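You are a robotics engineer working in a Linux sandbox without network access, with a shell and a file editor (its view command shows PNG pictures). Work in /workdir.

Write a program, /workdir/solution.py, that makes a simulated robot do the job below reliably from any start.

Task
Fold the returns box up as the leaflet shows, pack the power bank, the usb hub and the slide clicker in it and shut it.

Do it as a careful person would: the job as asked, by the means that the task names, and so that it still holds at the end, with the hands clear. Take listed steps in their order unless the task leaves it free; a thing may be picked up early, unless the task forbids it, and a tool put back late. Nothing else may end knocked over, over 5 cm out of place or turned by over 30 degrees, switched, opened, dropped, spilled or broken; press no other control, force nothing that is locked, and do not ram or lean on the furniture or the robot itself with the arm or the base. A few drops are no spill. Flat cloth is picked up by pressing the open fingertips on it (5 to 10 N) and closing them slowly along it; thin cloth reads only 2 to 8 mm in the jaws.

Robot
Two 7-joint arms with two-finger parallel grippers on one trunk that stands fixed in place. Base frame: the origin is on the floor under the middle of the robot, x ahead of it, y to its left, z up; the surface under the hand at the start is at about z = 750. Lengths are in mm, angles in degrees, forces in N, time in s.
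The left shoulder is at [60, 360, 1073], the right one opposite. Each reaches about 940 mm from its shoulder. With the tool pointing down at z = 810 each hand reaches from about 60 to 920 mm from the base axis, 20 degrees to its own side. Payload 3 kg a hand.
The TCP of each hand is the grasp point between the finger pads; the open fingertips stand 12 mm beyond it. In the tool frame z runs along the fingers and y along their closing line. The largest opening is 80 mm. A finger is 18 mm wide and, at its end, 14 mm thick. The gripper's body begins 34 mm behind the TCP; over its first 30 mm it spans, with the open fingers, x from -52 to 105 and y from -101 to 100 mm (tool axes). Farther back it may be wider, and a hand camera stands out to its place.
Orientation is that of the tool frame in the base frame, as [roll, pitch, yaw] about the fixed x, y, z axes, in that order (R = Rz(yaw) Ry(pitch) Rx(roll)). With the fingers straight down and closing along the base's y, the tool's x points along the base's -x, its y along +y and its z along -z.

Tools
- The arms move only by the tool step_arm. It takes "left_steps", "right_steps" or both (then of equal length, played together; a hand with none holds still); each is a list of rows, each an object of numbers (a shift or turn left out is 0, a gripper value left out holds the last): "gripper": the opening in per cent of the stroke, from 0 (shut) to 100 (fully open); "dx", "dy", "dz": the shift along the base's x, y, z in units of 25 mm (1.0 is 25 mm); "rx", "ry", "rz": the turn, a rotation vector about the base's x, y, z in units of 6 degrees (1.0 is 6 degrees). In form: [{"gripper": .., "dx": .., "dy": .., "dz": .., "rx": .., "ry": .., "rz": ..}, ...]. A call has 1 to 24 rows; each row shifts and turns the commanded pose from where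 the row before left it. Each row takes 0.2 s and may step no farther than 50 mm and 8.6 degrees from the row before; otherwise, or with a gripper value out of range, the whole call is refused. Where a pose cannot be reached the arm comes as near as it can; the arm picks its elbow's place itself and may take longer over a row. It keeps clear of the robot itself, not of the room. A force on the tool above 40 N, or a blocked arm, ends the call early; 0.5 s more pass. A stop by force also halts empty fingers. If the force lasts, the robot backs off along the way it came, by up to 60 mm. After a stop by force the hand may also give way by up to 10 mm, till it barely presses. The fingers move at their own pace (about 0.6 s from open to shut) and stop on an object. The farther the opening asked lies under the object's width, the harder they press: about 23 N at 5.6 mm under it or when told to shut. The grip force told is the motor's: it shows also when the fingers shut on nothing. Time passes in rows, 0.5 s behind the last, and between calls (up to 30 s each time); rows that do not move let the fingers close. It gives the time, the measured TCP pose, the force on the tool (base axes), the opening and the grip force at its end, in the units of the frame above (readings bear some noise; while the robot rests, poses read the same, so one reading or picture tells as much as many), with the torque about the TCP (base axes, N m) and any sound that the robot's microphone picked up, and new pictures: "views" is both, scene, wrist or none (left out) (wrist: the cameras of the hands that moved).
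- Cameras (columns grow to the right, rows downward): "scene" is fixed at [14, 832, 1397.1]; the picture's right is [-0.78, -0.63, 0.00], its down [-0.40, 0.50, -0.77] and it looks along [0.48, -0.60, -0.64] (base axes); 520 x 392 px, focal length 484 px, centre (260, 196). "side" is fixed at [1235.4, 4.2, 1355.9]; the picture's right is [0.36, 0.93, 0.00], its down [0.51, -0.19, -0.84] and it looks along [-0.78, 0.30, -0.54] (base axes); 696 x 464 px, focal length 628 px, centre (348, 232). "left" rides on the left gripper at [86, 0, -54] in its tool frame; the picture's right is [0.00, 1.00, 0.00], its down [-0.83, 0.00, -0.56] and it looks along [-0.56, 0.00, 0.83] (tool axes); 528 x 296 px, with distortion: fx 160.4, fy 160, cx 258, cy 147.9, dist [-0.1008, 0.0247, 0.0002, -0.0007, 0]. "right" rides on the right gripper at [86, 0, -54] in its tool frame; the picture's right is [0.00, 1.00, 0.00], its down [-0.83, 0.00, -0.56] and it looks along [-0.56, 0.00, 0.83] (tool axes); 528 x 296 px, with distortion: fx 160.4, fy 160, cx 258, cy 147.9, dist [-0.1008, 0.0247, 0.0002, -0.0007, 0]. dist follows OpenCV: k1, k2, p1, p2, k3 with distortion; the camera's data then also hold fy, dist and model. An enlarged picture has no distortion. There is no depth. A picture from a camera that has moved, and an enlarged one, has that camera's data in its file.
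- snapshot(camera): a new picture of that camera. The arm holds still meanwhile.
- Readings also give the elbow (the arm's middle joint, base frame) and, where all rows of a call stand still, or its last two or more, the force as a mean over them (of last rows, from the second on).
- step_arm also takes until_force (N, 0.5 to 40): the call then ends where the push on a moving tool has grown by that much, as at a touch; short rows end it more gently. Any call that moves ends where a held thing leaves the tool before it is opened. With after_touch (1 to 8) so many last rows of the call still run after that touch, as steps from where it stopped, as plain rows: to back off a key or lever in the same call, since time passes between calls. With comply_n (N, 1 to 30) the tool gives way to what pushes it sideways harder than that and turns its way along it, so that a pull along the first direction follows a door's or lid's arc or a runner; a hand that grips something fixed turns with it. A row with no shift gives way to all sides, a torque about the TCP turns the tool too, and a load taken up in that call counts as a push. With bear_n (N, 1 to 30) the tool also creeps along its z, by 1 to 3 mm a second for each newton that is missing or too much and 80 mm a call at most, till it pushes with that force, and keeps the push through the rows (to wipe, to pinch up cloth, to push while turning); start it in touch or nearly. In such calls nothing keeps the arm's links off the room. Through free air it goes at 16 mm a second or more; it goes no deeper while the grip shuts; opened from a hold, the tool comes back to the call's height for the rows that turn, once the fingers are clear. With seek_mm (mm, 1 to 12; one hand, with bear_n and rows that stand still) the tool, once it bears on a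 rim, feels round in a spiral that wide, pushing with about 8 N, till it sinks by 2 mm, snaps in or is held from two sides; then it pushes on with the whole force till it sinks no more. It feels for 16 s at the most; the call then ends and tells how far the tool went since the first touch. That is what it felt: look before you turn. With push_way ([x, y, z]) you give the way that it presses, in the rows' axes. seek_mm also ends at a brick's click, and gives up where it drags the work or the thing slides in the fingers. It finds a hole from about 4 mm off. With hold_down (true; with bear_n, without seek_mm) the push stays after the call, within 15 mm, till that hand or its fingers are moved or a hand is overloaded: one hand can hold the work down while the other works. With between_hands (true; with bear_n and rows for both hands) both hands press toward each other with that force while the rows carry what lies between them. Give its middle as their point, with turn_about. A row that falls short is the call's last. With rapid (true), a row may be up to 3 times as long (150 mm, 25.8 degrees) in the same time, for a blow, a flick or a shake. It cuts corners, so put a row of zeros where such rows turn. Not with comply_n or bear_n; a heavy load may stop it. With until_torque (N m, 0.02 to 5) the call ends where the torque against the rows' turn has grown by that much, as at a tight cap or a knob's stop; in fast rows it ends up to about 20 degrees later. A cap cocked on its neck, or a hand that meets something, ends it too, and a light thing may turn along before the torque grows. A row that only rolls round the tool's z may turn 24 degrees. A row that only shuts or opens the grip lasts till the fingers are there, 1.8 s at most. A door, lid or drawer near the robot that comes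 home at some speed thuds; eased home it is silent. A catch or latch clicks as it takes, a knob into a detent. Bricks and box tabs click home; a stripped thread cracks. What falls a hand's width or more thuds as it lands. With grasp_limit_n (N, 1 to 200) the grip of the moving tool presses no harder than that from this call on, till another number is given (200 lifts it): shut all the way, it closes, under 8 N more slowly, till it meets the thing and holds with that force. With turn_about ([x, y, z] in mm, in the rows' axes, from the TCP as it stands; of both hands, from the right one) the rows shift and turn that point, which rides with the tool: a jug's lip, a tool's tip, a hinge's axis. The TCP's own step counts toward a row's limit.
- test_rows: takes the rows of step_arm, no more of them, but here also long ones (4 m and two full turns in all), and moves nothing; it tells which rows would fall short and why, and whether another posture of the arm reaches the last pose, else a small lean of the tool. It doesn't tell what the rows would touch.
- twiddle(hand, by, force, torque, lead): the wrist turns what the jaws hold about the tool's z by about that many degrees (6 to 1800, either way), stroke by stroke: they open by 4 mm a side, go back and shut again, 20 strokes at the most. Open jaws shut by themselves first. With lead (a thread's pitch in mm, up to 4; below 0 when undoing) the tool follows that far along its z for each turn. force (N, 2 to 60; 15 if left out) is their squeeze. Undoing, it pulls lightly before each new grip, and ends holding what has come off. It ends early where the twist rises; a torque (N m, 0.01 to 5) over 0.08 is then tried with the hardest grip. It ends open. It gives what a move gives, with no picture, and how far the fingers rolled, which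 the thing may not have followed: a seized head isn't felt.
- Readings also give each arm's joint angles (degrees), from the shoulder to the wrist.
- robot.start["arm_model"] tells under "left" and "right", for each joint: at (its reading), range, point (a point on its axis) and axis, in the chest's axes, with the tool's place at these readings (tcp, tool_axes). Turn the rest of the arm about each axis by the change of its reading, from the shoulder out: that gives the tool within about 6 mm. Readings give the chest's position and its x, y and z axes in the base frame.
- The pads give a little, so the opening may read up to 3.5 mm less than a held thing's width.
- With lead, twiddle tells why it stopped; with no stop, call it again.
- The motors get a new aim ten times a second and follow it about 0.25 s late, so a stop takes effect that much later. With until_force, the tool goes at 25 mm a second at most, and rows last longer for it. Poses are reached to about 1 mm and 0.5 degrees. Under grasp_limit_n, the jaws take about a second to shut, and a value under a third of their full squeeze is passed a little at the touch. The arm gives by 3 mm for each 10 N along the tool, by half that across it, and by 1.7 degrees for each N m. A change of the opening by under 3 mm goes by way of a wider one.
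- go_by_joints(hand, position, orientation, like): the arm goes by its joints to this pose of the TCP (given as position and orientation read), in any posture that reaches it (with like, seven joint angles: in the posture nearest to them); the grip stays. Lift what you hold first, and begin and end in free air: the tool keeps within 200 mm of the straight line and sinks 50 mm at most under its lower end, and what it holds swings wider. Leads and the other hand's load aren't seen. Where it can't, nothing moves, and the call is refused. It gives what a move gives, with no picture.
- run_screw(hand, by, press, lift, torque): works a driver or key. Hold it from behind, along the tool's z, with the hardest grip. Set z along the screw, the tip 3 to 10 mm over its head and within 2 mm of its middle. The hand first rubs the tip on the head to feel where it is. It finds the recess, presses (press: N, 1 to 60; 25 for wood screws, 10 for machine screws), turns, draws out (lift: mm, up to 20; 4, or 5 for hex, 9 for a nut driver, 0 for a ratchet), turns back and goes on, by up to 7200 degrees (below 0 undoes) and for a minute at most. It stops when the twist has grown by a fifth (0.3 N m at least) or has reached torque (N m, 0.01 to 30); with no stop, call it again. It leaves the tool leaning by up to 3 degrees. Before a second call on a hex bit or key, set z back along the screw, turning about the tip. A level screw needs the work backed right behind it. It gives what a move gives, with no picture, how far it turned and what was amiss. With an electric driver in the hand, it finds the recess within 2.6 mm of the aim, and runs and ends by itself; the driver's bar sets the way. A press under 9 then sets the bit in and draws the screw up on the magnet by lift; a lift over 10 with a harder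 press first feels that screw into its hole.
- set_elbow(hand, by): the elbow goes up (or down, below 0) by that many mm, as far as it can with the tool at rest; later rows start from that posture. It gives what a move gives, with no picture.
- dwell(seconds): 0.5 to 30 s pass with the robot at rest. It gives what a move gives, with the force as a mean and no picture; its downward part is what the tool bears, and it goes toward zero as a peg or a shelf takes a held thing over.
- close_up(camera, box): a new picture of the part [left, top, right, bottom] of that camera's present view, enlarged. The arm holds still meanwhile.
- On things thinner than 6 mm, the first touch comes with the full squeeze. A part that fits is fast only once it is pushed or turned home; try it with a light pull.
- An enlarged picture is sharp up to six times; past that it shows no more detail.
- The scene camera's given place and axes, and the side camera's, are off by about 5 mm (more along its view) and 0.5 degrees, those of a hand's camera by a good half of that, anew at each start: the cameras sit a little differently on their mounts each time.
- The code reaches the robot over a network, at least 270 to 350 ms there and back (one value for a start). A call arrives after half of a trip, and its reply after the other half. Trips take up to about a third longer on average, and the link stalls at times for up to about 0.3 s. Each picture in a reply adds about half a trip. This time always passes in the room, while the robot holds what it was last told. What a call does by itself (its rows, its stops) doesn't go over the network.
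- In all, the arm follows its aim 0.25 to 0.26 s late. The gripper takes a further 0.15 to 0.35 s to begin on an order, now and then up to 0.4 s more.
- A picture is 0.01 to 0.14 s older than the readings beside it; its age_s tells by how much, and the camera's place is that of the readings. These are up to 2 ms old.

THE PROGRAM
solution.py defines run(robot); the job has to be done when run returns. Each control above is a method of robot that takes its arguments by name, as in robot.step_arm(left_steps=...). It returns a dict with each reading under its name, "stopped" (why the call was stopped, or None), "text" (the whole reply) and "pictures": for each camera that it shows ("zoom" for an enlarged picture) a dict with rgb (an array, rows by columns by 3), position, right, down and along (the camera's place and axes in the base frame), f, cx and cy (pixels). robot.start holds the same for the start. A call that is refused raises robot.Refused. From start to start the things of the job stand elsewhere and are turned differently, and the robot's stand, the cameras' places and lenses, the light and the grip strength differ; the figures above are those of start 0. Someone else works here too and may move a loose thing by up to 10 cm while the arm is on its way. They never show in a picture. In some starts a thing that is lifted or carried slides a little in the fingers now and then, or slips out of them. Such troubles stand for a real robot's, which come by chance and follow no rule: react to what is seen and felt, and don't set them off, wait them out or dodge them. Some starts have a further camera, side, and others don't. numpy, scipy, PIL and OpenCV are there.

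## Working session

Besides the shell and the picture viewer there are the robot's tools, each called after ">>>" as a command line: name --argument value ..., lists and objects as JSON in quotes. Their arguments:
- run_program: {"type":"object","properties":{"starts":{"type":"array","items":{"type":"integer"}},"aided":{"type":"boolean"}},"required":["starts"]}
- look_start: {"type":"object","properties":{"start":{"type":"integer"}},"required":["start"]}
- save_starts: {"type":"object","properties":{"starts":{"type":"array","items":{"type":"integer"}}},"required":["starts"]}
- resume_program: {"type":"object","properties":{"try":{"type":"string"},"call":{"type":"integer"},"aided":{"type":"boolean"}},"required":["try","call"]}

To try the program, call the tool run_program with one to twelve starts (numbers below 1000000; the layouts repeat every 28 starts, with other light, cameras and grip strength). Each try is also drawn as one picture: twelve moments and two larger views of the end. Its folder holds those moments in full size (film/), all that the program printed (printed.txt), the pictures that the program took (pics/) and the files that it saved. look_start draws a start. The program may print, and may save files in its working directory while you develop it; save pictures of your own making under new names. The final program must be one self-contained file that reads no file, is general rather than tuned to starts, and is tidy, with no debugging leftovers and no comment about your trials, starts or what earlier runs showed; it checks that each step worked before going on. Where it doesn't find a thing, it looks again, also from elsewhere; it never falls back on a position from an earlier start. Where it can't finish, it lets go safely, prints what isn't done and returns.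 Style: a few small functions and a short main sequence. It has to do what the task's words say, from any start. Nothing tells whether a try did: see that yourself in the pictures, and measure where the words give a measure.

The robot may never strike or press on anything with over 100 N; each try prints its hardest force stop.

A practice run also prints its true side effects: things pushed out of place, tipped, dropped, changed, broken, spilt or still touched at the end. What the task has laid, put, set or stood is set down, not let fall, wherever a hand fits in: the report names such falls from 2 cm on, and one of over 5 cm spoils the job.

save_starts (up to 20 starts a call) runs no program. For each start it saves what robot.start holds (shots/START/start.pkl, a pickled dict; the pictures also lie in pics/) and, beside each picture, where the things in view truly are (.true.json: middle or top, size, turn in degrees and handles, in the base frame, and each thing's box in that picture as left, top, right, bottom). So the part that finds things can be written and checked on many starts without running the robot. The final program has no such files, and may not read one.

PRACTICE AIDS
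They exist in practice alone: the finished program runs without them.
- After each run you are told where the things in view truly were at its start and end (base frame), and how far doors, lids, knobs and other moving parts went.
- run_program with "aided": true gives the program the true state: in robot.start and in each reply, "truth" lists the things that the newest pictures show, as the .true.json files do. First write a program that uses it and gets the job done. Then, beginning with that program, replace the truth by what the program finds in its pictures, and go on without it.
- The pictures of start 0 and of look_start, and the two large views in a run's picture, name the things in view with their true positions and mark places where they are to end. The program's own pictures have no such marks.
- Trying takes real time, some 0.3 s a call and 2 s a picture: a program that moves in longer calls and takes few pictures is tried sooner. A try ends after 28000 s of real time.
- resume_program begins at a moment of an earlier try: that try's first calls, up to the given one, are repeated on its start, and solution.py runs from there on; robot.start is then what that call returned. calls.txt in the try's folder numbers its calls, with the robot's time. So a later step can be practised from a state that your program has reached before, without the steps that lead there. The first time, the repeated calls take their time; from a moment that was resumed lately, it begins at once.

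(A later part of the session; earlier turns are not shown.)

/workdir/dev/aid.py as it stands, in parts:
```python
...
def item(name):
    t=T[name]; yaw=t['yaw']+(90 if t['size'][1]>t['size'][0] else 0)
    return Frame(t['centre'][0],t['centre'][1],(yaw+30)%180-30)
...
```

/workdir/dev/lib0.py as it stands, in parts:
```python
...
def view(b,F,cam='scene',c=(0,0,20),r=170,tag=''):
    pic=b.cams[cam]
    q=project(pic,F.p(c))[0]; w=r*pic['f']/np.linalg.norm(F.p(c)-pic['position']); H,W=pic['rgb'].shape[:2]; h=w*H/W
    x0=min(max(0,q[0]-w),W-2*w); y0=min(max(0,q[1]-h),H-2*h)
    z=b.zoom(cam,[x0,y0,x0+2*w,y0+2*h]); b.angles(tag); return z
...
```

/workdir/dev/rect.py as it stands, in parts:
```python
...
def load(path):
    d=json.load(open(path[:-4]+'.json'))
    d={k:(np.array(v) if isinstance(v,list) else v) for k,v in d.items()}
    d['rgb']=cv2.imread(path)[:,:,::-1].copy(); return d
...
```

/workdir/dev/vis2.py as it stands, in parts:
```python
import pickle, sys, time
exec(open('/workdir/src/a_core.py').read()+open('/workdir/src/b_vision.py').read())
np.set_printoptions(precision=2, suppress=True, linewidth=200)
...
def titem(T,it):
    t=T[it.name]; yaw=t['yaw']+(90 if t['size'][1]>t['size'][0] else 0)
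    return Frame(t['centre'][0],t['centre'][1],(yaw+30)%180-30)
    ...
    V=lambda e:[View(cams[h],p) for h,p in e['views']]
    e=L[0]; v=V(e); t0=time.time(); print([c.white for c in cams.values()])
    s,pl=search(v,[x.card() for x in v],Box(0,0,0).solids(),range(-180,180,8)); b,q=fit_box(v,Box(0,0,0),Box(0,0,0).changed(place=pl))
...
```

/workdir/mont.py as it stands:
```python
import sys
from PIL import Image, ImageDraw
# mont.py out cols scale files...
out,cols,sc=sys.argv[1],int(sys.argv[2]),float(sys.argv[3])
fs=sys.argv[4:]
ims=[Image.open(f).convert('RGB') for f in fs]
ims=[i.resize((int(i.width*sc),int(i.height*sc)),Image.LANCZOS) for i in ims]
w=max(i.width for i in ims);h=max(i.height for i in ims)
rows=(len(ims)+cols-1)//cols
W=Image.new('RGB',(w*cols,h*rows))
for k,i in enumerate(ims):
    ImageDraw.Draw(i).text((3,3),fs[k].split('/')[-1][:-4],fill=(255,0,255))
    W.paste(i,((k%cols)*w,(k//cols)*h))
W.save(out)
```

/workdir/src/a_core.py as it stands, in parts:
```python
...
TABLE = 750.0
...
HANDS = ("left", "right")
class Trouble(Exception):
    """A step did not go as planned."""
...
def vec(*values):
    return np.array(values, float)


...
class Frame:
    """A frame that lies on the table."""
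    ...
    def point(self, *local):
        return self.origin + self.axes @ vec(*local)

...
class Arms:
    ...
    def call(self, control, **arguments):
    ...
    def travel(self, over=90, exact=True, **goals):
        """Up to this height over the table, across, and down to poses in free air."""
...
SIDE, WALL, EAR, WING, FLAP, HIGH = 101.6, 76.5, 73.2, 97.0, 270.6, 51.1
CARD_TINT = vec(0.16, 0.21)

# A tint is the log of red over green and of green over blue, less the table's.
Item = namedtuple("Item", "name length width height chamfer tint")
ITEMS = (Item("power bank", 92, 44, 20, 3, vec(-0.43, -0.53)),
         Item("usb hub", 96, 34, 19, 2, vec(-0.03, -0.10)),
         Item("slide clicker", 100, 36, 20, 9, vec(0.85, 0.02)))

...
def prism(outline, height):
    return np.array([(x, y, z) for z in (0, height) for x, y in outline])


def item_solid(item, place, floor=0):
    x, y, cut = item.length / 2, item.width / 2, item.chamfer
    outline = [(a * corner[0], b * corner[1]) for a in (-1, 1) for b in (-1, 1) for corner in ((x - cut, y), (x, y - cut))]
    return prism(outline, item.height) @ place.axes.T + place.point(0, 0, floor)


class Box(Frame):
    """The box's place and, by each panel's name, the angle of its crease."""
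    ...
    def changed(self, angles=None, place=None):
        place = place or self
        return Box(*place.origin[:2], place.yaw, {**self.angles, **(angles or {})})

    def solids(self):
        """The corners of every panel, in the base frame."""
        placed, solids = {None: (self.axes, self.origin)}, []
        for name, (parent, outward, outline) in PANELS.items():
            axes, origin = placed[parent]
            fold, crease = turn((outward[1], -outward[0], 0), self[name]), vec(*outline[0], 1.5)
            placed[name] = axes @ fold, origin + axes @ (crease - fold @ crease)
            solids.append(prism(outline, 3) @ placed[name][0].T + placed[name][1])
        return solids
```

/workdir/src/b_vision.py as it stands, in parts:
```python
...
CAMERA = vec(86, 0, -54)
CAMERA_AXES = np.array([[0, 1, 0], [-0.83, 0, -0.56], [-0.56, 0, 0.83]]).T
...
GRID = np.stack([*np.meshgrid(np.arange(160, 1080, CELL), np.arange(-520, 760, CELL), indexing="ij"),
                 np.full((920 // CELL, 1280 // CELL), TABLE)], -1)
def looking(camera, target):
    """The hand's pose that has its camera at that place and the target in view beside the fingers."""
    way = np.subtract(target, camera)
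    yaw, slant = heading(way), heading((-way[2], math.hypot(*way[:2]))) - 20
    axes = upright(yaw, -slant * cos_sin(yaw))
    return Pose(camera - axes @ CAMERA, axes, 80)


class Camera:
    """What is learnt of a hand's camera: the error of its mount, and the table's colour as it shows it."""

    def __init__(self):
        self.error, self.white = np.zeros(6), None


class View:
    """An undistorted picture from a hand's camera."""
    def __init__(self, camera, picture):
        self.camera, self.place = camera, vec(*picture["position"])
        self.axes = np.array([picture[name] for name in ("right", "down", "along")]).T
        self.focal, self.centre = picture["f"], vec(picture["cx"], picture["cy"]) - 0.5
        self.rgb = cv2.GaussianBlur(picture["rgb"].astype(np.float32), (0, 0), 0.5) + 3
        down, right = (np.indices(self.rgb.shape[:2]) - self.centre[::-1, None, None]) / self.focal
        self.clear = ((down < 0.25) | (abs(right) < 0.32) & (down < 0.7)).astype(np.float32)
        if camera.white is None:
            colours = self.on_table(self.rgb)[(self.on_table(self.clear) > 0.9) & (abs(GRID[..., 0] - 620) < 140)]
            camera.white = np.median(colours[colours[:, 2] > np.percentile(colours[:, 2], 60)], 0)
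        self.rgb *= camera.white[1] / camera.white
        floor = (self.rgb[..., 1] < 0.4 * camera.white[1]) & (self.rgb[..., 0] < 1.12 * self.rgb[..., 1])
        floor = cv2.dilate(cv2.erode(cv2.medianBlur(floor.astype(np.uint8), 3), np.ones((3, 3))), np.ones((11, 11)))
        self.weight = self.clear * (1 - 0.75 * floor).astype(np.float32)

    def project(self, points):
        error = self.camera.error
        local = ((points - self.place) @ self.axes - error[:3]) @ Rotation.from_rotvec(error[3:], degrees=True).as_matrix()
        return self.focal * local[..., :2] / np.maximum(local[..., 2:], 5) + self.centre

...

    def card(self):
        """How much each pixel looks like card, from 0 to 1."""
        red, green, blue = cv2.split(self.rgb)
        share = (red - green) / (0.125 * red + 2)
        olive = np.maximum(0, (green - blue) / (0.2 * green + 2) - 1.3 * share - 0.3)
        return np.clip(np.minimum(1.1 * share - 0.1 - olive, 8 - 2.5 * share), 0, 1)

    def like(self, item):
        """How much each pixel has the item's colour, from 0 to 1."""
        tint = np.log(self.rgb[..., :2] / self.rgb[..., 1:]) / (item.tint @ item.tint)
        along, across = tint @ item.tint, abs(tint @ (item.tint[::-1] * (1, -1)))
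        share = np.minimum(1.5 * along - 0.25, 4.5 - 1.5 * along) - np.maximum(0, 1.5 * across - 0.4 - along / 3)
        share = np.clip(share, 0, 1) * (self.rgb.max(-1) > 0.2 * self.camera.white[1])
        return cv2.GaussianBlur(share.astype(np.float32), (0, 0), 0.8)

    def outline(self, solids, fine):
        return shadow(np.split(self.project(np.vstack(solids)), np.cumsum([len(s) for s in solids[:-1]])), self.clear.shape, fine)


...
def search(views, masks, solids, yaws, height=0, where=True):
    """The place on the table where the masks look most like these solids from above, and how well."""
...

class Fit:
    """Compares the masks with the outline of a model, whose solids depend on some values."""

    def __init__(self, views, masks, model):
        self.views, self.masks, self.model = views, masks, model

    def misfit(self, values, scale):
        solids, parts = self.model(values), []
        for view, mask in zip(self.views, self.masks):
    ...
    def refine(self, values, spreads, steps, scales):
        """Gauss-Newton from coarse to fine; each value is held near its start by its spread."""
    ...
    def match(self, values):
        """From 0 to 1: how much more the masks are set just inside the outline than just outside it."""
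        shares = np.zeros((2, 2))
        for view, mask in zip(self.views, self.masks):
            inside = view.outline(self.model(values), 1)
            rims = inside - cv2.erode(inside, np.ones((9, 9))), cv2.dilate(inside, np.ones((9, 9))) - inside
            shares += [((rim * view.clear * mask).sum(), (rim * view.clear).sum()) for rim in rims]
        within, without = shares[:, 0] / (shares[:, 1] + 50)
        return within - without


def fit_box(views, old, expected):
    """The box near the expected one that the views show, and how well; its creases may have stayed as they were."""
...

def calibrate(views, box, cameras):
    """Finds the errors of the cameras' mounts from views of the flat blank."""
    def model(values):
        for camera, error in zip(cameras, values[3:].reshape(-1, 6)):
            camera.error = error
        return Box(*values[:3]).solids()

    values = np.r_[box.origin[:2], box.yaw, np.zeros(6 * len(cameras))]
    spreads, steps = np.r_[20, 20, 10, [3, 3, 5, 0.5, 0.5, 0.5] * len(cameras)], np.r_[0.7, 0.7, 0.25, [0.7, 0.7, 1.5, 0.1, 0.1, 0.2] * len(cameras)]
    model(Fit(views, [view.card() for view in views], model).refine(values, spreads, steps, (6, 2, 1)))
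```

```bash
cd /workdir; python3 - <<'E'
import json,glob,numpy as np
EDGE=[307,377,320,277,420,317,427,480,440,267,330,367,370,420,370,313,403,427,327,310,383,420,327,427,320,433,413,437]
names=set()
for s in range(28):
    T={}
    for f in glob.glob(f'shots/{s}/pics/*.true.json'):
        for t in json.load(open(f))['things']: T[t['name']]=t; names.add(t['name'])
    o=[];P=[]
    for n in('power bank','usb hub','slide clicker'):
        t=T[n]; x,y=t['centre'][:2]; yaw=(t['yaw']+(90 if t['size'][1]>t['size'][0] else 0)+90)%180-90; d=np.hypot(x-60,y+360); P.append((x,y))
        o.append(f"({x:.0f},{y:.0f},{yaw:.0f}|{d:.0f},{x-EDGE[s]:.0f}){'*' if d>775 or x-EDGE[s]>310 else ''}")
    P=np.array(P); b=T['returns box']
    print(s,EDGE[s],b['centre'][:2],b['yaw'],*o,round(min(np.linalg.norm(P[i]-P[i-1]) for i in range(3))))
print([n for n in names if 'returns' not in n])
E
python3 mont.py v/d.png 3 0.75 $(for s in 17 27 6 22 8 0; do ls shots/$s/pics/000_side.png 2>/dev/null || ls shots/$s/pics/000_scene.png; done)
```

```text
0 307 [491.0, 329.0] -21.0 (508,2,51|576,201) (661,117,81|767,354)* (629,3,-25|675,322)* 118
1 377 [649.0, 244.0] -2.0 (448,-81,11|478,71) (582,-121,-77|574,205) (714,-30,-75|733,337)* 140
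2 320 [494.0, 263.0] 41.0 (470,12,-37|554,150) (455,-183,-4|433,135) (661,-34,-76|684,341)* 196
3 277 [518.0, 137.0] -8.0 (324,-186,-84|316,47) (484,-183,43|459,207) (394,-232,78|358,117) 84
4 420 [618.0, 61.0] 24.0 (510,-283,44|457,90) (641,-220,-70|598,221) (742,-223,41|696,322)* 101
5 317 [496.0, 156.0] -24.0 (696,-86,62|693,379)* (595,-101,83|594,278) (754,-217,46|709,437)* 102
6 427 [576.0, 181.0] -21.0 (845,-191,-36|803,418)* (501,-98,-65|513,74) (694,-152,25|667,267) 156
7 480 [705.0, 333.0] -4.0 (700,49,47|760,220) (683,-108,33|672,203) (798,-98,61|783,318)* 115
8 440 [704.0, 194.0] -1.0 (481,-118,-70|486,41) (605,-81,-60|612,165) (799,-72,-18|793,359)* 129
9 267 [448.0, 176.0] 24.0 (367,-133,-4|382,100) (468,-219,-77|432,201) (584,-98,-78|586,317)* 133
10 330 [512.0, 229.0] -41.0 (400,-45,-48|463,70) (518,-87,69|533,188) (661,-34,1|684,331)* 125
11 367 [575.0, 242.0] 15.0 (444,-135,-5|445,77) (739,-1,-53|768,372)* (638,-137,-14|620,271) 169
12 370 [679.0, 92.0] -25.0 (453,-178,-52|433,83) (559,-164,69|536,189) (711,-215,54|667,341)* 107
13 420 [676.0, 99.0] -15.0 (585,-346,68|525,165) (566,-217,-44|526,146) (706,-378,-28|646,286) 125
14 370 [505.0, 108.0] 11.0 (454,-147,-52|448,84) (564,-146,77|548,194) (574,-302,-4|517,204) 110
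15 313 [534.0, 132.0] 2.0 (392,-56,-43|450,79) (561,-175,76|534,248) (703,-123,55|685,390)* 151
16 403 [601.0, 120.0] 29.0 (511,-138,-15|503,108) (658,-147,87|635,255) (753,-114,54|735,350)* 101
17 427 [621.0, 165.0] 25.0 (887,-57,69|881,460)* (468,-227,83|429,41) (618,-130,-53|604,191) 179
18 327 [527.0, 183.0] 20.0 (440,-291,52|386,113) (376,1,-59|480,49) (622,-92,-1|623,295) 263
19 310 [464.0, 112.0] 10.0 (456,-196,27|429,146) (760,-119,-3|740,450)* (549,-81,11|563,239) 148
20 383 [553.0, 96.0] -22.0 (474,-156,88|462,91) (615,-150,37|593,232) (639,-270,-76|586,256) 122
21 420 [572.0, 77.0] -30.0 (495,-182,-87|470,75) (761,-2,80|787,341)* (568,-214,-82|529,148) 80
22 327 [627.0, 332.0] -19.0 (442,-60,77|486,115) (718,89,34|797,391)* (592,-18,-65|632,265) 156
23 427 [585.0, 135.0] 11.0 (499,-226,6|459,72) (627,-144,-26|607,200) (814,-117,33|792,387)* 152
24 320 [517.0, 209.0] -1.0 (454,-59,67|496,134) (738,-119,-50|720,418)* (552,-175,-15|526,232) 152
25 433 [696.0, 160.0] -4.0 (496,-156,3|481,63) (600,-107,64|596,167) (767,-113,87|749,334)* 115
26 413 [570.0, 178.0] 9.0 (748,-195,-85|708,335)* (556,-276,86|503,143) (556,-96,-32|562,143) 180
27 437 [568.0, 173.0] 18.0 (525,-84,-77|541,88) (836,-21,-70|847,399)* (683,-94,-87|677,246) 158
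['slide clicker', 'usb hub', 'power bank', 'leaflet']
```

View /workdir/v/d.png

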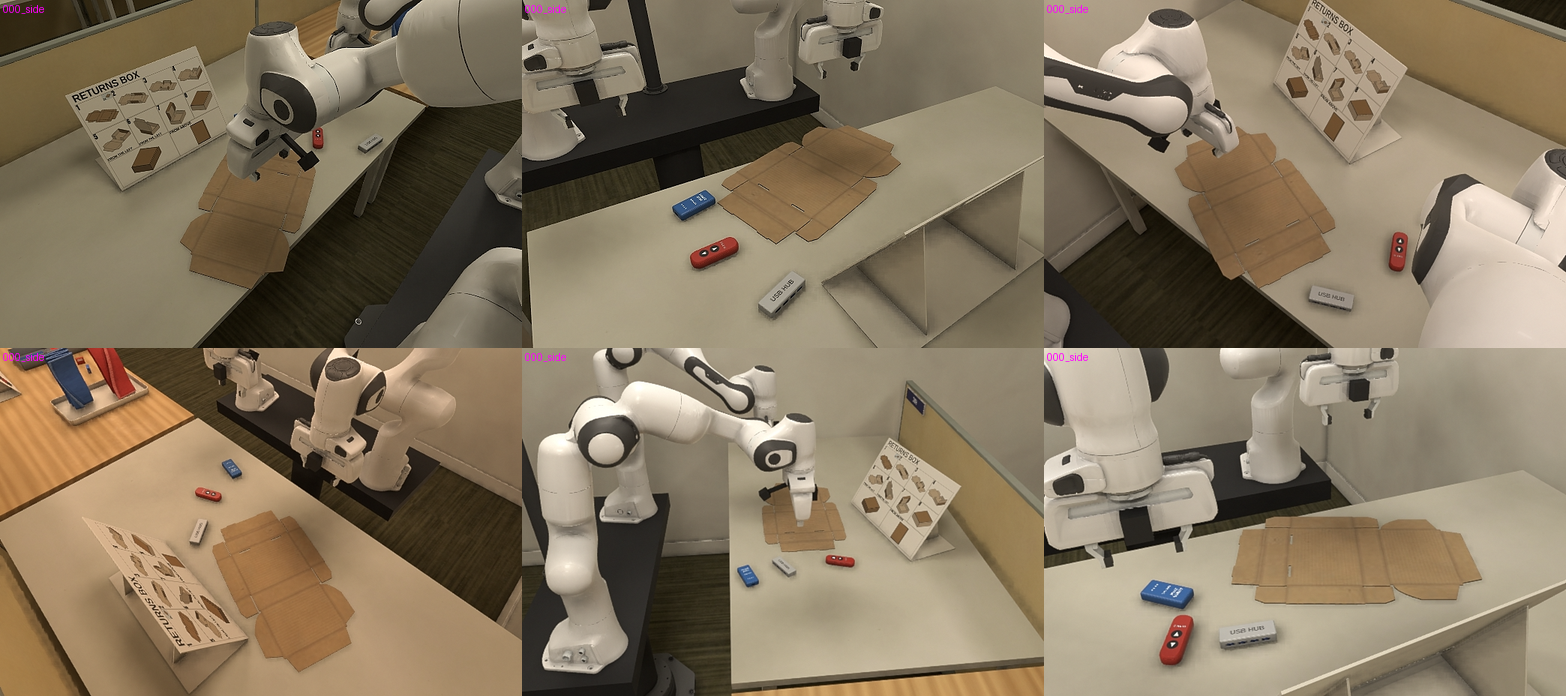

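```bash
cd /workdir; cat > dev/lay.py <<'E'
import json,glob,numpy as np
EDGE=[307,377,320,277,420,317,427,480,440,267,330,367,370,420,370,313,403,427,327,310,383,420,327,427,320,433,413,437]
def truth(s):
    T={}
    for f in glob.glob(f'/workdir/shots/{s}/pics/*.true.json'):
        for t in json.load(open(f))['things']: T[t['name']]=t
    return T
if __name__=='__main__':
  for s in range(28):
    t=truth(s).get('leaflet'); print(s,EDGE[s],t and [t[k] for k in('centre','size','yaw','tilt','foot_top_z')])
E
python3 dev/lay.py; python3 - <<'E'
import pickle
st=pickle.load(open('/workdir/shots/17/start.pkl','rb')); m=st['arm_model']['right']
print({k:v for k,v in m.items() if k!='joints'}); [print(j) for j in m.get('joints',[])]
E
```

```text
0 307 None
1 377 None
2 320 None
3 277 [[844.0, 226.0, 883.0], [420.0, 193.0, 265.0], -109.0, 0, [750.0, 1015.0]]
4 420 None
5 317 [[849.0, 226.0, 883.0], [420.0, 193.0, 265.0], -106.0, 0, [750.0, 1015.0]]
6 427 None
7 480 None
8 440 None
9 267 None
10 330 None
11 367 None
12 370 None
13 420 None
14 370 [[941.0, 175.0, 883.0], [420.0, 193.0, 265.0], -97.0, 0, [750.0, 1015.0]]
15 313 [[814.0, 188.0, 883.0], [420.0, 193.0, 265.0], -95.0, 0, [750.0, 1015.0]]
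16 403 None
17 427 None
18 327 [[833.0, 213.0, 883.0], [420.0, 193.0, 265.0], -81.0, 0, [750.0, 1015.0]]
19 310 [[885.0, 238.0, 883.0], [420.0, 193.0, 265.0], -87.0, 0, [750.0, 1015.0]]
20 383 None
21 420 None
22 327 None
23 427 None
24 320 None
25 433 None
26 413 None
27 437 None
{'at': [6.35, 11.37, 4.9, 116.79, -1.23, 51.88, 11.93], 'range': [[-164.0, 164.0], [-99.0, 99.0], [-164.0, 164.0], [6.0, 174.0], [-164.0, 164.0], [-33.0, 179.0], [-209.0, 119.0]], 'point': [[60.0, -360.0, 0.0], [60.0, -360.0, 0.0], [121.9, -353.1, 309.8], [201.2, -337.2, 293.6], [547.0, -266.0, 121.5], [547.0, -266.0, 121.5], [633.1, -247.8, 14.5]], 'axis': [[0.0, 0.0, 1.0], [-0.1106, 0.9939, 0.0], [0.1959, 0.0218, 0.9804], [-0.1935, 0.981, 0.0169], [0.7698, 0.1625, -0.6172], [-0.2065, 0.9785, 0.0], [0.0001, 0.0, -1.0]], 'slides': [False, False, False, False, False, False, False], 'tcp': [633.1, -247.8, -85.5], 'tool_axes': [[-1.0, 0.0002, -0.0001], [0.0002, 1.0, 0.0], [0.0001, 0.0, -1.0]]}
```

```bash
cd /workdir; python3 - <<'E'
s=open('src/b_vision.py').read()
s=s.replace('''the error of its mount, and the table's colour as it shows it."""''','''the errors of its mount and lens, and the table's colour as it shows it."""''').replace("np.zeros(6), None","np.zeros(7), None")
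s=s.replace('''        error = self.camera.error
        local = ((points - self.place) @ self.axes - error[:3]) @ Rotation.from_rotvec(error[3:], degrees=True).as_matrix()
        return self.focal * local[..., :2] / np.maximum(local[..., 2:], 5) + self.centre''','''        shift, spin, zoom = np.split(self.camera.error, [3, 6])
        local = ((points - self.place) @ self.axes - shift) @ Rotation.from_rotvec(spin, degrees=True).as_matrix()
        return self.focal * (1 + zoom) * local[..., :2] / np.maximum(local[..., 2:], 5) + self.centre''')
s=s[:s.index('def calibrate')]+'''def calibrate(views, box, cameras):
    """Finds the two cameras' errors from views of the flat blank."""
    def model(values):
        for camera, error in zip(cameras, values[3:].reshape(2, 7)):
            camera.error = error
        return Box(*values[:3]).solids()

    spreads = np.r_[20, 20, 10, [3, 3, 4, 0.4, 0.4, 0.4, 0.01] * 2]
    steps = np.r_[0.7, 0.7, 0.25, [0.7, 0.7, 1.5, 0.1, 0.1, 0.2, 0.002] * 2]
    fit = Fit(views, [view.card() for view in views], model)
    model(fit.refine(np.r_[box.origin[:2], box.yaw, np.zeros(14)], spreads, steps, (6, 2, 1)))


class Eyes:
    """Looks with the hands' cameras, and knows the table's near edge and where the things were last seen."""

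    def __init__(self, arms):
        self.arms, self.cameras = arms, {hand: Camera() for hand in HANDS}
        self.edge, self.box, self.places = None, Box(0, 0, 0), {}

    def shoot(self, hand, points=None):
        """An enlarged picture of these points, or of all that the hand's camera sees."""
        frame = vec(10, 0, 518, 285)
        if points is not None:
            pose = self.arms.pose(hand)
            local = ((points - pose.point) @ pose.axes - CAMERA) @ CAMERA_AXES
            pixels = 160 * local[:, :2] / local[:, 2:] + (258, 148)
            frame = np.clip(np.r_[pixels.min(0) - 12, pixels.max(0) + 12], (0, 0, 60, 40), (468, 256, 528, 296))
        reply = self.arms.call("close_up", camera=hand, box=frame.round().astype(int).tolist())
        return View(self.cameras[hand], reply["pictures"]["zoom"])

    def surveys(self):
        """Wide views of the table, and again from elsewhere for as long as they are asked for."""
        for x in (530, 620, 450):
            self.arms.travel(self.box.height() + 40, exact=False, left=looking(vec(x, 540, 1170), vec(x, 300, TABLE)),
                             right=looking(vec(x, -430, 1110), vec(x, -230, TABLE)))
            views = [self.shoot(hand) for hand in HANDS]
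            self.arms.travel(exact=False, right=looking(vec(x, -200, 1110), vec(x, 0, TABLE)))
            yield views + [self.shoot("right")]

    def spot(self, views, item):
        """Notes where the views show the item; true if they do."""
        on_table = (GRID[..., 0] > self.edge - 20) & (GRID[..., 1] < 400)
        score, place = search(views, [view.like(item) for view in views], [item_solid(item, Frame(0, 0, 0))],
                              range(-30, 150, 10), 15, on_table)
        if score > 0.45:
            self.places[item.name] = place
        return score > 0.45

    def spot_box(self, views, expected):
        """Notes the box wherever the views show it; true if they do."""
        solids = expected.changed(place=Frame(0, 0, 0)).solids()
        yaws = expected.yaw + np.arange(-88, 89, 8)
        place = search(views, [view.card() for view in views], solids, yaws, expected.height() / 3)[1]
        box, match = fit_box(views, self.box, expected.changed(place=place))
        if match > 0.5:
            self.box = box
        return match > 0.5

    def find_all(self):
        for views in self.surveys():
            self.edge = table_edge(views)
            if all([self.spot_box(views, self.box)] + [self.spot(views, item) for item in ITEMS]):
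                return views
        raise Trouble("the blank or an item is not to be seen")

    def find(self, item):
        if not any(self.spot(views, item) for views in self.surveys()):
            raise Trouble(f"the {item.name} is not to be seen")

    def from_home(self, *boxes):
        """Both hands go to their places beside the box and take a picture of it."""
        corners = np.vstack([solid for box in boxes for solid in box.solids()])
        middle = (corners.min(0) + corners.max(0)) / 2
        cameras = {"left": vec(440, 520, 1170), "right": vec(440, -340, 1170)}
        poses = {hand: looking(camera, middle + (camera - middle) * (0.12, 0.12, 0)) for hand, camera in cameras.items()}
        self.arms.travel(max(50, *(box.height() for box in boxes)) + 40, exact=False, **poses)
        return [self.shoot(hand, corners) for hand in HANDS]

    def look(self, angles=None, place=None):
        """Measures the box anew, after a step that should have brought it to these angles and this place."""
        expected = self.box.changed(angles, place)
        box, match = fit_box(self.from_home(self.box.changed(place=place), expected), self.box, expected)
        if match < 0.6 or np.linalg.norm(box.origin - expected.origin) > 25:
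            if not any(self.spot_box(views, expected) for views in self.surveys()):
                raise Trouble("the box is not to be seen as it should be")
            expected = expected.changed(place=self.box)
            box = fit_box(self.from_home(self.box, expected), self.box, expected)[0]
        self.box = box

    def calibrate(self):
        views = []
        for hand in HANDS:
            for u in (-120, 120):
                self.arms.travel(exact=False, **{hand: looking(self.box.point(u, 60, 370), self.box.point(-u / 20, 60, 0))})
                views.append(self.shoot(hand, np.vstack(self.box.solids())))
            home = self.from_home(self.box)
        calibrate(views + home, self.box, self.cameras.values())
        self.look()

    def packed(self):
        """The items that a look from above shows lying in the tray."""
        self.arms.travel(exact=False, right=looking(self.box.point(0, -70, 330), self.box.point(0, 0, 0)))
        views = [self.shoot("right", self.box.solids()[0])]
        return [item for item in ITEMS if self.spot(views, item) and self.box.holds(item_solid(item, self.places[item.name]))]
'''
s=s.replace('''class Fit:''','''def table_edge(views):
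    """The x at which the dark floor gives way to the table."""
    light = sum(view.on_table(view.clear * (view.rgb[..., 1] > 0.5 * view.camera.white[1])) for view in views)
    light = (light / (sum(view.on_table(view.clear) for view in views) + 0.01))[:100, abs(GRID[0, :, 1]) < 360].mean(1)
    return GRID[3 + np.argmax(light[6:] + light[4:-2] - light[2:-4] - light[:-6]), 0, 0]


class Fit:''')
s=s.replace('''            rims = inside - cv2.erode(inside, np.ones((9, 9))), cv2.dilate(inside, np.ones((9, 9))) - inside
''','''            band = np.ones((2 * int(math.sqrt(inside.sum()) / 25) + 5,) * 2)
            rims = inside - cv2.erode(inside, band), cv2.dilate(inside, band) - inside
''')
open('src/b_vision.py','w').write(s)
s=open('src/a_core.py').read()
s=s.replace("CARD_TINT = vec(0.16, 0.21)\n","")
s=s.replace('''    x, y, cut = item.length / 2, item.width / 2, item.chamfer
''','''    """The item's corners, drawn in a little for its rounded edges."""
    x, y, cut = item.length / 2 - 1.2, item.width / 2 - 1.2, item.chamfer
''').replace("prism(outline, item.height)","prism(outline, item.height - 1)")
s=s.replace('''    def solids(self):''','''    def height(self):
        return np.vstack(self.solids())[:, 2].max() - TABLE

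    def holds(self, points):
        return (abs(self.local(points))[:, :2] < (SIDE + 4, WALL + 4)).all()

    def solids(self):''')
open('src/a_core.py','w').write(s)
E
sed -i 's/print(\[c.white for c in cams.values()\])/print("edge",table_edge(v))/' dev/vis2.py; python3 dev/vis2.py 055_start7 055_start9 | cut -c1-150 | grep -v "^fold\|^raise\|^roll"
python3 - <<'E'
import pickle
for s in range(28):
    st=pickle.load(open(f'/workdir/shots/{s}/start.pkl','rb')); print(s,[round(x) for h in('left','right') for x in st[h+'_position']+st[h+'_orientation'][2:]],end='; ')
E
```

```text
edge 472.0
blank 0.83 [-0.62 -1.05  0.36] [-0.03  0.74  0.5 ] 0.83 2.1
power bank 0.74 [ 0. -1.  3.]
usb hub 0.78 [ 1.  0. -3.]
slide clicker 0.67 [-2. -2. -1.]
[array([ 2.57,  0.65, -2.4 , -0.05, -0.14,  0.27, -0.01]), array([-0.26, -1.42, -2.56, -0.1 ,  0.15, -0.01, -0.  ])] 2.1
hover usb hub [4.87 2.03 0.47] 0.44
hover power bank [-1.28 -1.84 -0.67] 0.72
hover slide clicker [ 0.06 -0.7   0.21] 0.76
parked [ 1.88  0.37 -0.13] 0.93 {} 1.2
slid [ 1.16  0.81 -0.59] 0.89 {'far wing': (-1, 0)} 1.3
slid [0.65 0.64 0.12] 0.89 {'far wing': (-2, 0)} 1.3
above [ 0.62  0.16 -0.14] 0.9 {'far wing': (-1, 0)} 1.4
cal [ 0.4   0.37 -0.23] 0.89 {'far wing': (-2, 0)} 1.1
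above [ 0.1   0.14 -0.16] 0.91 {'near side': (2, 0), 'far wing': (-2, 0), 'far front ear': (2, 0)} 1.3
cal [ 0.25  0.29 -0.2 ] 0.89 {'near side': (2, 0), 'far wing': (-2, 0)} 1.3
edge 272.0
blank 0.8 [0.18 4.23 3.55] [-2.05  2.84  0.6 ] 0.81 1.7
power bank 0.75 [1. 5. 4.]
usb hub 0.83 [ 0.  3. -3.]
slide clicker 0.71 [ 0.  2. -2.]
[array([ 0.71, -1.86, -4.82, -0.64,  0.09,  0.02, -0.01]), array([-0.57, -0.41, -3.37,  0.05,  0.03,  0.02, -0.01])] 2.6
hover power bank [-2.42  1.46  0.22] 0.64
hover usb hub [-0.32  0.67  0.35] 0.67
hover slide clicker [-0.41  0.36  0.12] 0.78
parked [-1.14  1.89  0.23] 0.89 {} 0.9
slid [-0.96  2.26  0.51] 0.86 {} 0.8
slid [-0.86  1.79  0.3 ] 0.87 {} 0.9
above [-1.44  1.48  0.11] 0.9 {'far wing': (-1, 0)} 0.8
cal [-1.26  1.85  0.07] 0.87 {'near wing': (2, 0), 'near back ear': (2, 0), 'far wing': (-2, 0)} 0.9
above [-0.83  1.23  0.11] 0.9 {'near side': (2, 0), 'near wing': (2, 0), 'near back ear': (2, 0), 'far wing': (-2, 0)} 0.8
cal [-0.99  1.63  0.06] 0.87 {'wall top': (2, 0), 'near side': (2, 0), 'near wing': (2, 0), 'near back ear': (2, 0), 'far wing': (-3, 0)} 0.8
seat_tabs [-0.57  2.05  0.12] 0.9 {'wall top': (93, 86), 'inner wall': (97, 93), 'near wing': (4, 0), 'near front ear': (97, 90), 'near back ear': (97
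0 [400, 417, 1019, 180, 686, -14, 989, 180]; 1 [506, 227, 1010, -180, 654, -193, 1080, 180]; 2 [453, 300, 992, 180, 643, -160, 1032, 180]; 3 [552, 218, 1064, 180, 542, -278, 987, 180]; 4 [525, 123, 1018, 180, 447, -275, 1042, 180]; 5 [596, 248, 1050, -180, 545, -280, 1006, 180]; 6 [513, 263, 1010, -180, 607, -343, 1004, 180]; 7 [519, 428, 1030, -180, 417, -582, 1005, 180]; 8 [581, 343, 1020, -180, 632, -202, 1051, -180]; 9 [526, 242, 1089, 180, 529, -212, 1047, 180]; 10 [610, 327, 1024, 180, 543, -186, 1045, 180]; 11 [469, 243, 1037, 180, 667, -190, 1066, 180]; 12 [543, 148, 987, -180, 522, -253, 1034, -180]; 13 [512, 131, 999, -180, 613, -335, 1020, 180]; 14 [671, 181, 1034, 180, 596, -327, 1065, -180]; 15 [588, 299, 1036, 180, 523, -167, 1042, -180]; 16 [520, 246, 1038, -180, 478, -248, 1057, 180]; 17 [490, 272, 1014, 180, 633, -248, 987, -180]; 18 [615, 278, 996, -180, 582, -311, 984, 180]; 19 [618, 267, 1054, -180, 600, -265, 1039, -180]; 20 [572, 153, 1057, -180, 468, -229, 1044, -180]; 21 [628, 254, 990, 180, 502, -198, 1016, -180]; 22 [446, 335, 1015, 180, 406, -62, 1080, 180]; 23 [567, 266, 1040, -180, 559, -263, 1008, -180]; 24 [570, 333, 1013, -180, 574, -226, 1014, 180]; 25 [577, 209, 1034, -180, 587, -238, 1042, 180]; 26 [642, 232, 1046, -180, 547, -185, 999, 180]; 27 [516, 302, 1006, 180, 479, -228, 1011, -180]; 
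```

```bash
cd /workdir; cat > dev/vis3.py <<'E'
import sys; sys.path.insert(0,'/workdir/dev')
from vis2 import *
from PIL import Image
ims=[]
for r in sys.argv[1:]:
  L=pickle.load(open(f'/workdir/runs/{r}/log.pkl','rb')); cams={h:Camera() for h in HANDS}
  V=lambda e:[View(cams[h],p) for h,p in e['views']]
  V(L[0])
  f=lambda a:np.dstack([np.clip(a,0,255)]*3).astype(np.uint8)
  for e in L[1:4]:
    it=[i for i in ITEMS if i.name==e['tag'][6:]][0]; v=V(e)[0]
    o=v.outline([item_solid(it,titem(e['T'],it))],3)
    t=np.log(v.rgb[...,:2]/v.rgb[...,1:]); print(it.name,np.percentile(t[o>.9],[15,50,85],axis=0).T.ravel(),np.percentile(t[(o<.1)&(v.clear>0)],[5,50,95],axis=0).T.ravel())
    if it is ITEMS[1]: ims.append(np.hstack([(np.dstack([v.like(it),o*.5,v.clear*.5])*255).astype(np.uint8),f(128+t[...,0]*800),f(128+t[...,1]*800)]))
Image.fromarray(np.vstack(ims)).save('/workdir/v/c.png')
E
python3 dev/vis3.py 055_start7 055_start9
```

```text
usb hub [-0.03 -0.02 -0.01 -0.07 -0.07 -0.04] [-0.    0.01  0.02  0.01  0.03  0.04]
power bank [-0.54 -0.47 -0.26 -0.56 -0.53 -0.38] [-0.    0.01  0.02 -0.    0.02  0.04]
slide clicker [ 0.06  0.94  0.99 -0.01  0.06  0.1 ] [0.   0.02 0.05 0.01 0.03 0.04]
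power bank [-0.47 -0.34 -0.12 -0.55 -0.48 -0.24] [-0.01  0.    0.01 -0.02  0.01  0.02]
usb hub [-0.03 -0.02 -0.02 -0.08 -0.08 -0.06] [-0.    0.    0.01  0.    0.02  0.03]
slide clicker [ 0.05  0.95  1.03 -0.04  0.05  0.08] [-0.    0.01  0.04  0.    0.02  0.03]
```

View /workdir/v/c.png

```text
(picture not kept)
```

```bash
cd /workdir; python3 - <<'E'
s=open('src/b_vision.py').read()
s=s.replace('''        self.rgb *= camera.white[1] / camera.white
''','''        self.rgb *= camera.white[1] / camera.white
        table = (abs(self.tints()).max(-1) < 0.05) & (self.rgb[..., 1] > 0.6 * camera.white[1])
        if table.mean() > 0.1:
            self.rgb *= np.median(self.rgb[table][:, 1:2] / self.rgb[table], 0)
''')
s=s.replace('''    def card(self):''','''    def tints(self):
        return np.log(self.rgb[..., :2] / self.rgb[..., 1:])

    def card(self):''').replace("tint = np.log(self.rgb[..., :2] / self.rgb[..., 1:]) / (item.tint @ item.tint)","tint = self.tints() / (item.tint @ item.tint)")
open('src/b_vision.py','w').write(s)
s=open('src/a_core.py').read()
s=s.replace("vec(-0.03, -0.10)","vec(-0.027, -0.087)").replace("vec(-0.43, -0.53)","vec(-0.36, -0.47)").replace("vec(0.85, 0.02)","vec(0.8, 0.02)")
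open('src/a_core.py','w').write(s)
E
python3 dev/vis2.py 055_start7 055_start9 | cut -c1-110 | grep -v "^fold\|^raise\|^roll\|^above\|^slid "
```

```text
edge 472.0
blank 0.83 [-0.62 -1.05  0.36] [0.09 0.74 0.34] 0.82 2.8
power bank 0.75 [ 0. -1.  3.]
usb hub 0.82 [ 1.  0. -3.]
slide clicker 0.68 [-2. -2. -1.]
[array([ 2.85,  0.79, -1.63, -0.03, -0.17,  0.26, -0.01]), array([ 0.17, -1.49, -2.  , -0.11,  0.1 , -0.03, -0
hover usb hub [ 0.39 -0.34 -0.06] 0.7
hover power bank [-1.54 -1.68 -0.7 ] 0.76
hover slide clicker [-0.24 -0.51  0.21] 0.76
parked [ 2.05  0.39 -0.12] 0.92 {} 1.4
cal [ 0.31  0.39 -0.26] 0.88 {'far wing': (-2, 0)} 1.3
cal [ 0.23  0.36 -0.22] 0.88 {'near wing': (2, 0), 'far wing': (-2, 0)} 1.3
edge 272.0
blank 0.8 [0.18 4.23 3.55] [-1.87  3.04  0.66] 0.79 2.4
power bank 0.77 [1. 5. 4.]
usb hub 0.83 [ 0.  3. -3.]
slide clicker 0.72 [ 0.  2. -2.]
[array([ 1.44, -0.94, -3.61, -0.5 ,  0.02, -0.03, -0.01]), array([-0.61, -0.42, -3.02,  0.05,  0.04,  0.01, -0
hover power bank [-2.41  1.4   0.18] 0.67
hover usb hub [ 0.15 -0.71  0.2 ] 0.82
hover slide clicker [-0.41  0.36  0.19] 0.77
parked [-1.16  1.91  0.23] 0.89 {} 1.3
cal [-1.26  2.08  0.06] 0.87 {'near wing': (2, 0), 'far wing': (-2, 0)} 1.4
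cal [-1.    1.8   0.05] 0.88 {'wall top': (1, 0), 'near side': (2, 0), 'near wing': (2, 0), 'near back ear': (
seat_tabs [-0.62  2.11  0.1 ] 0.89 {'wall top': (93, 86), 'inner wall': (97, 93), 'near wing': (4, 0), 'near f
```

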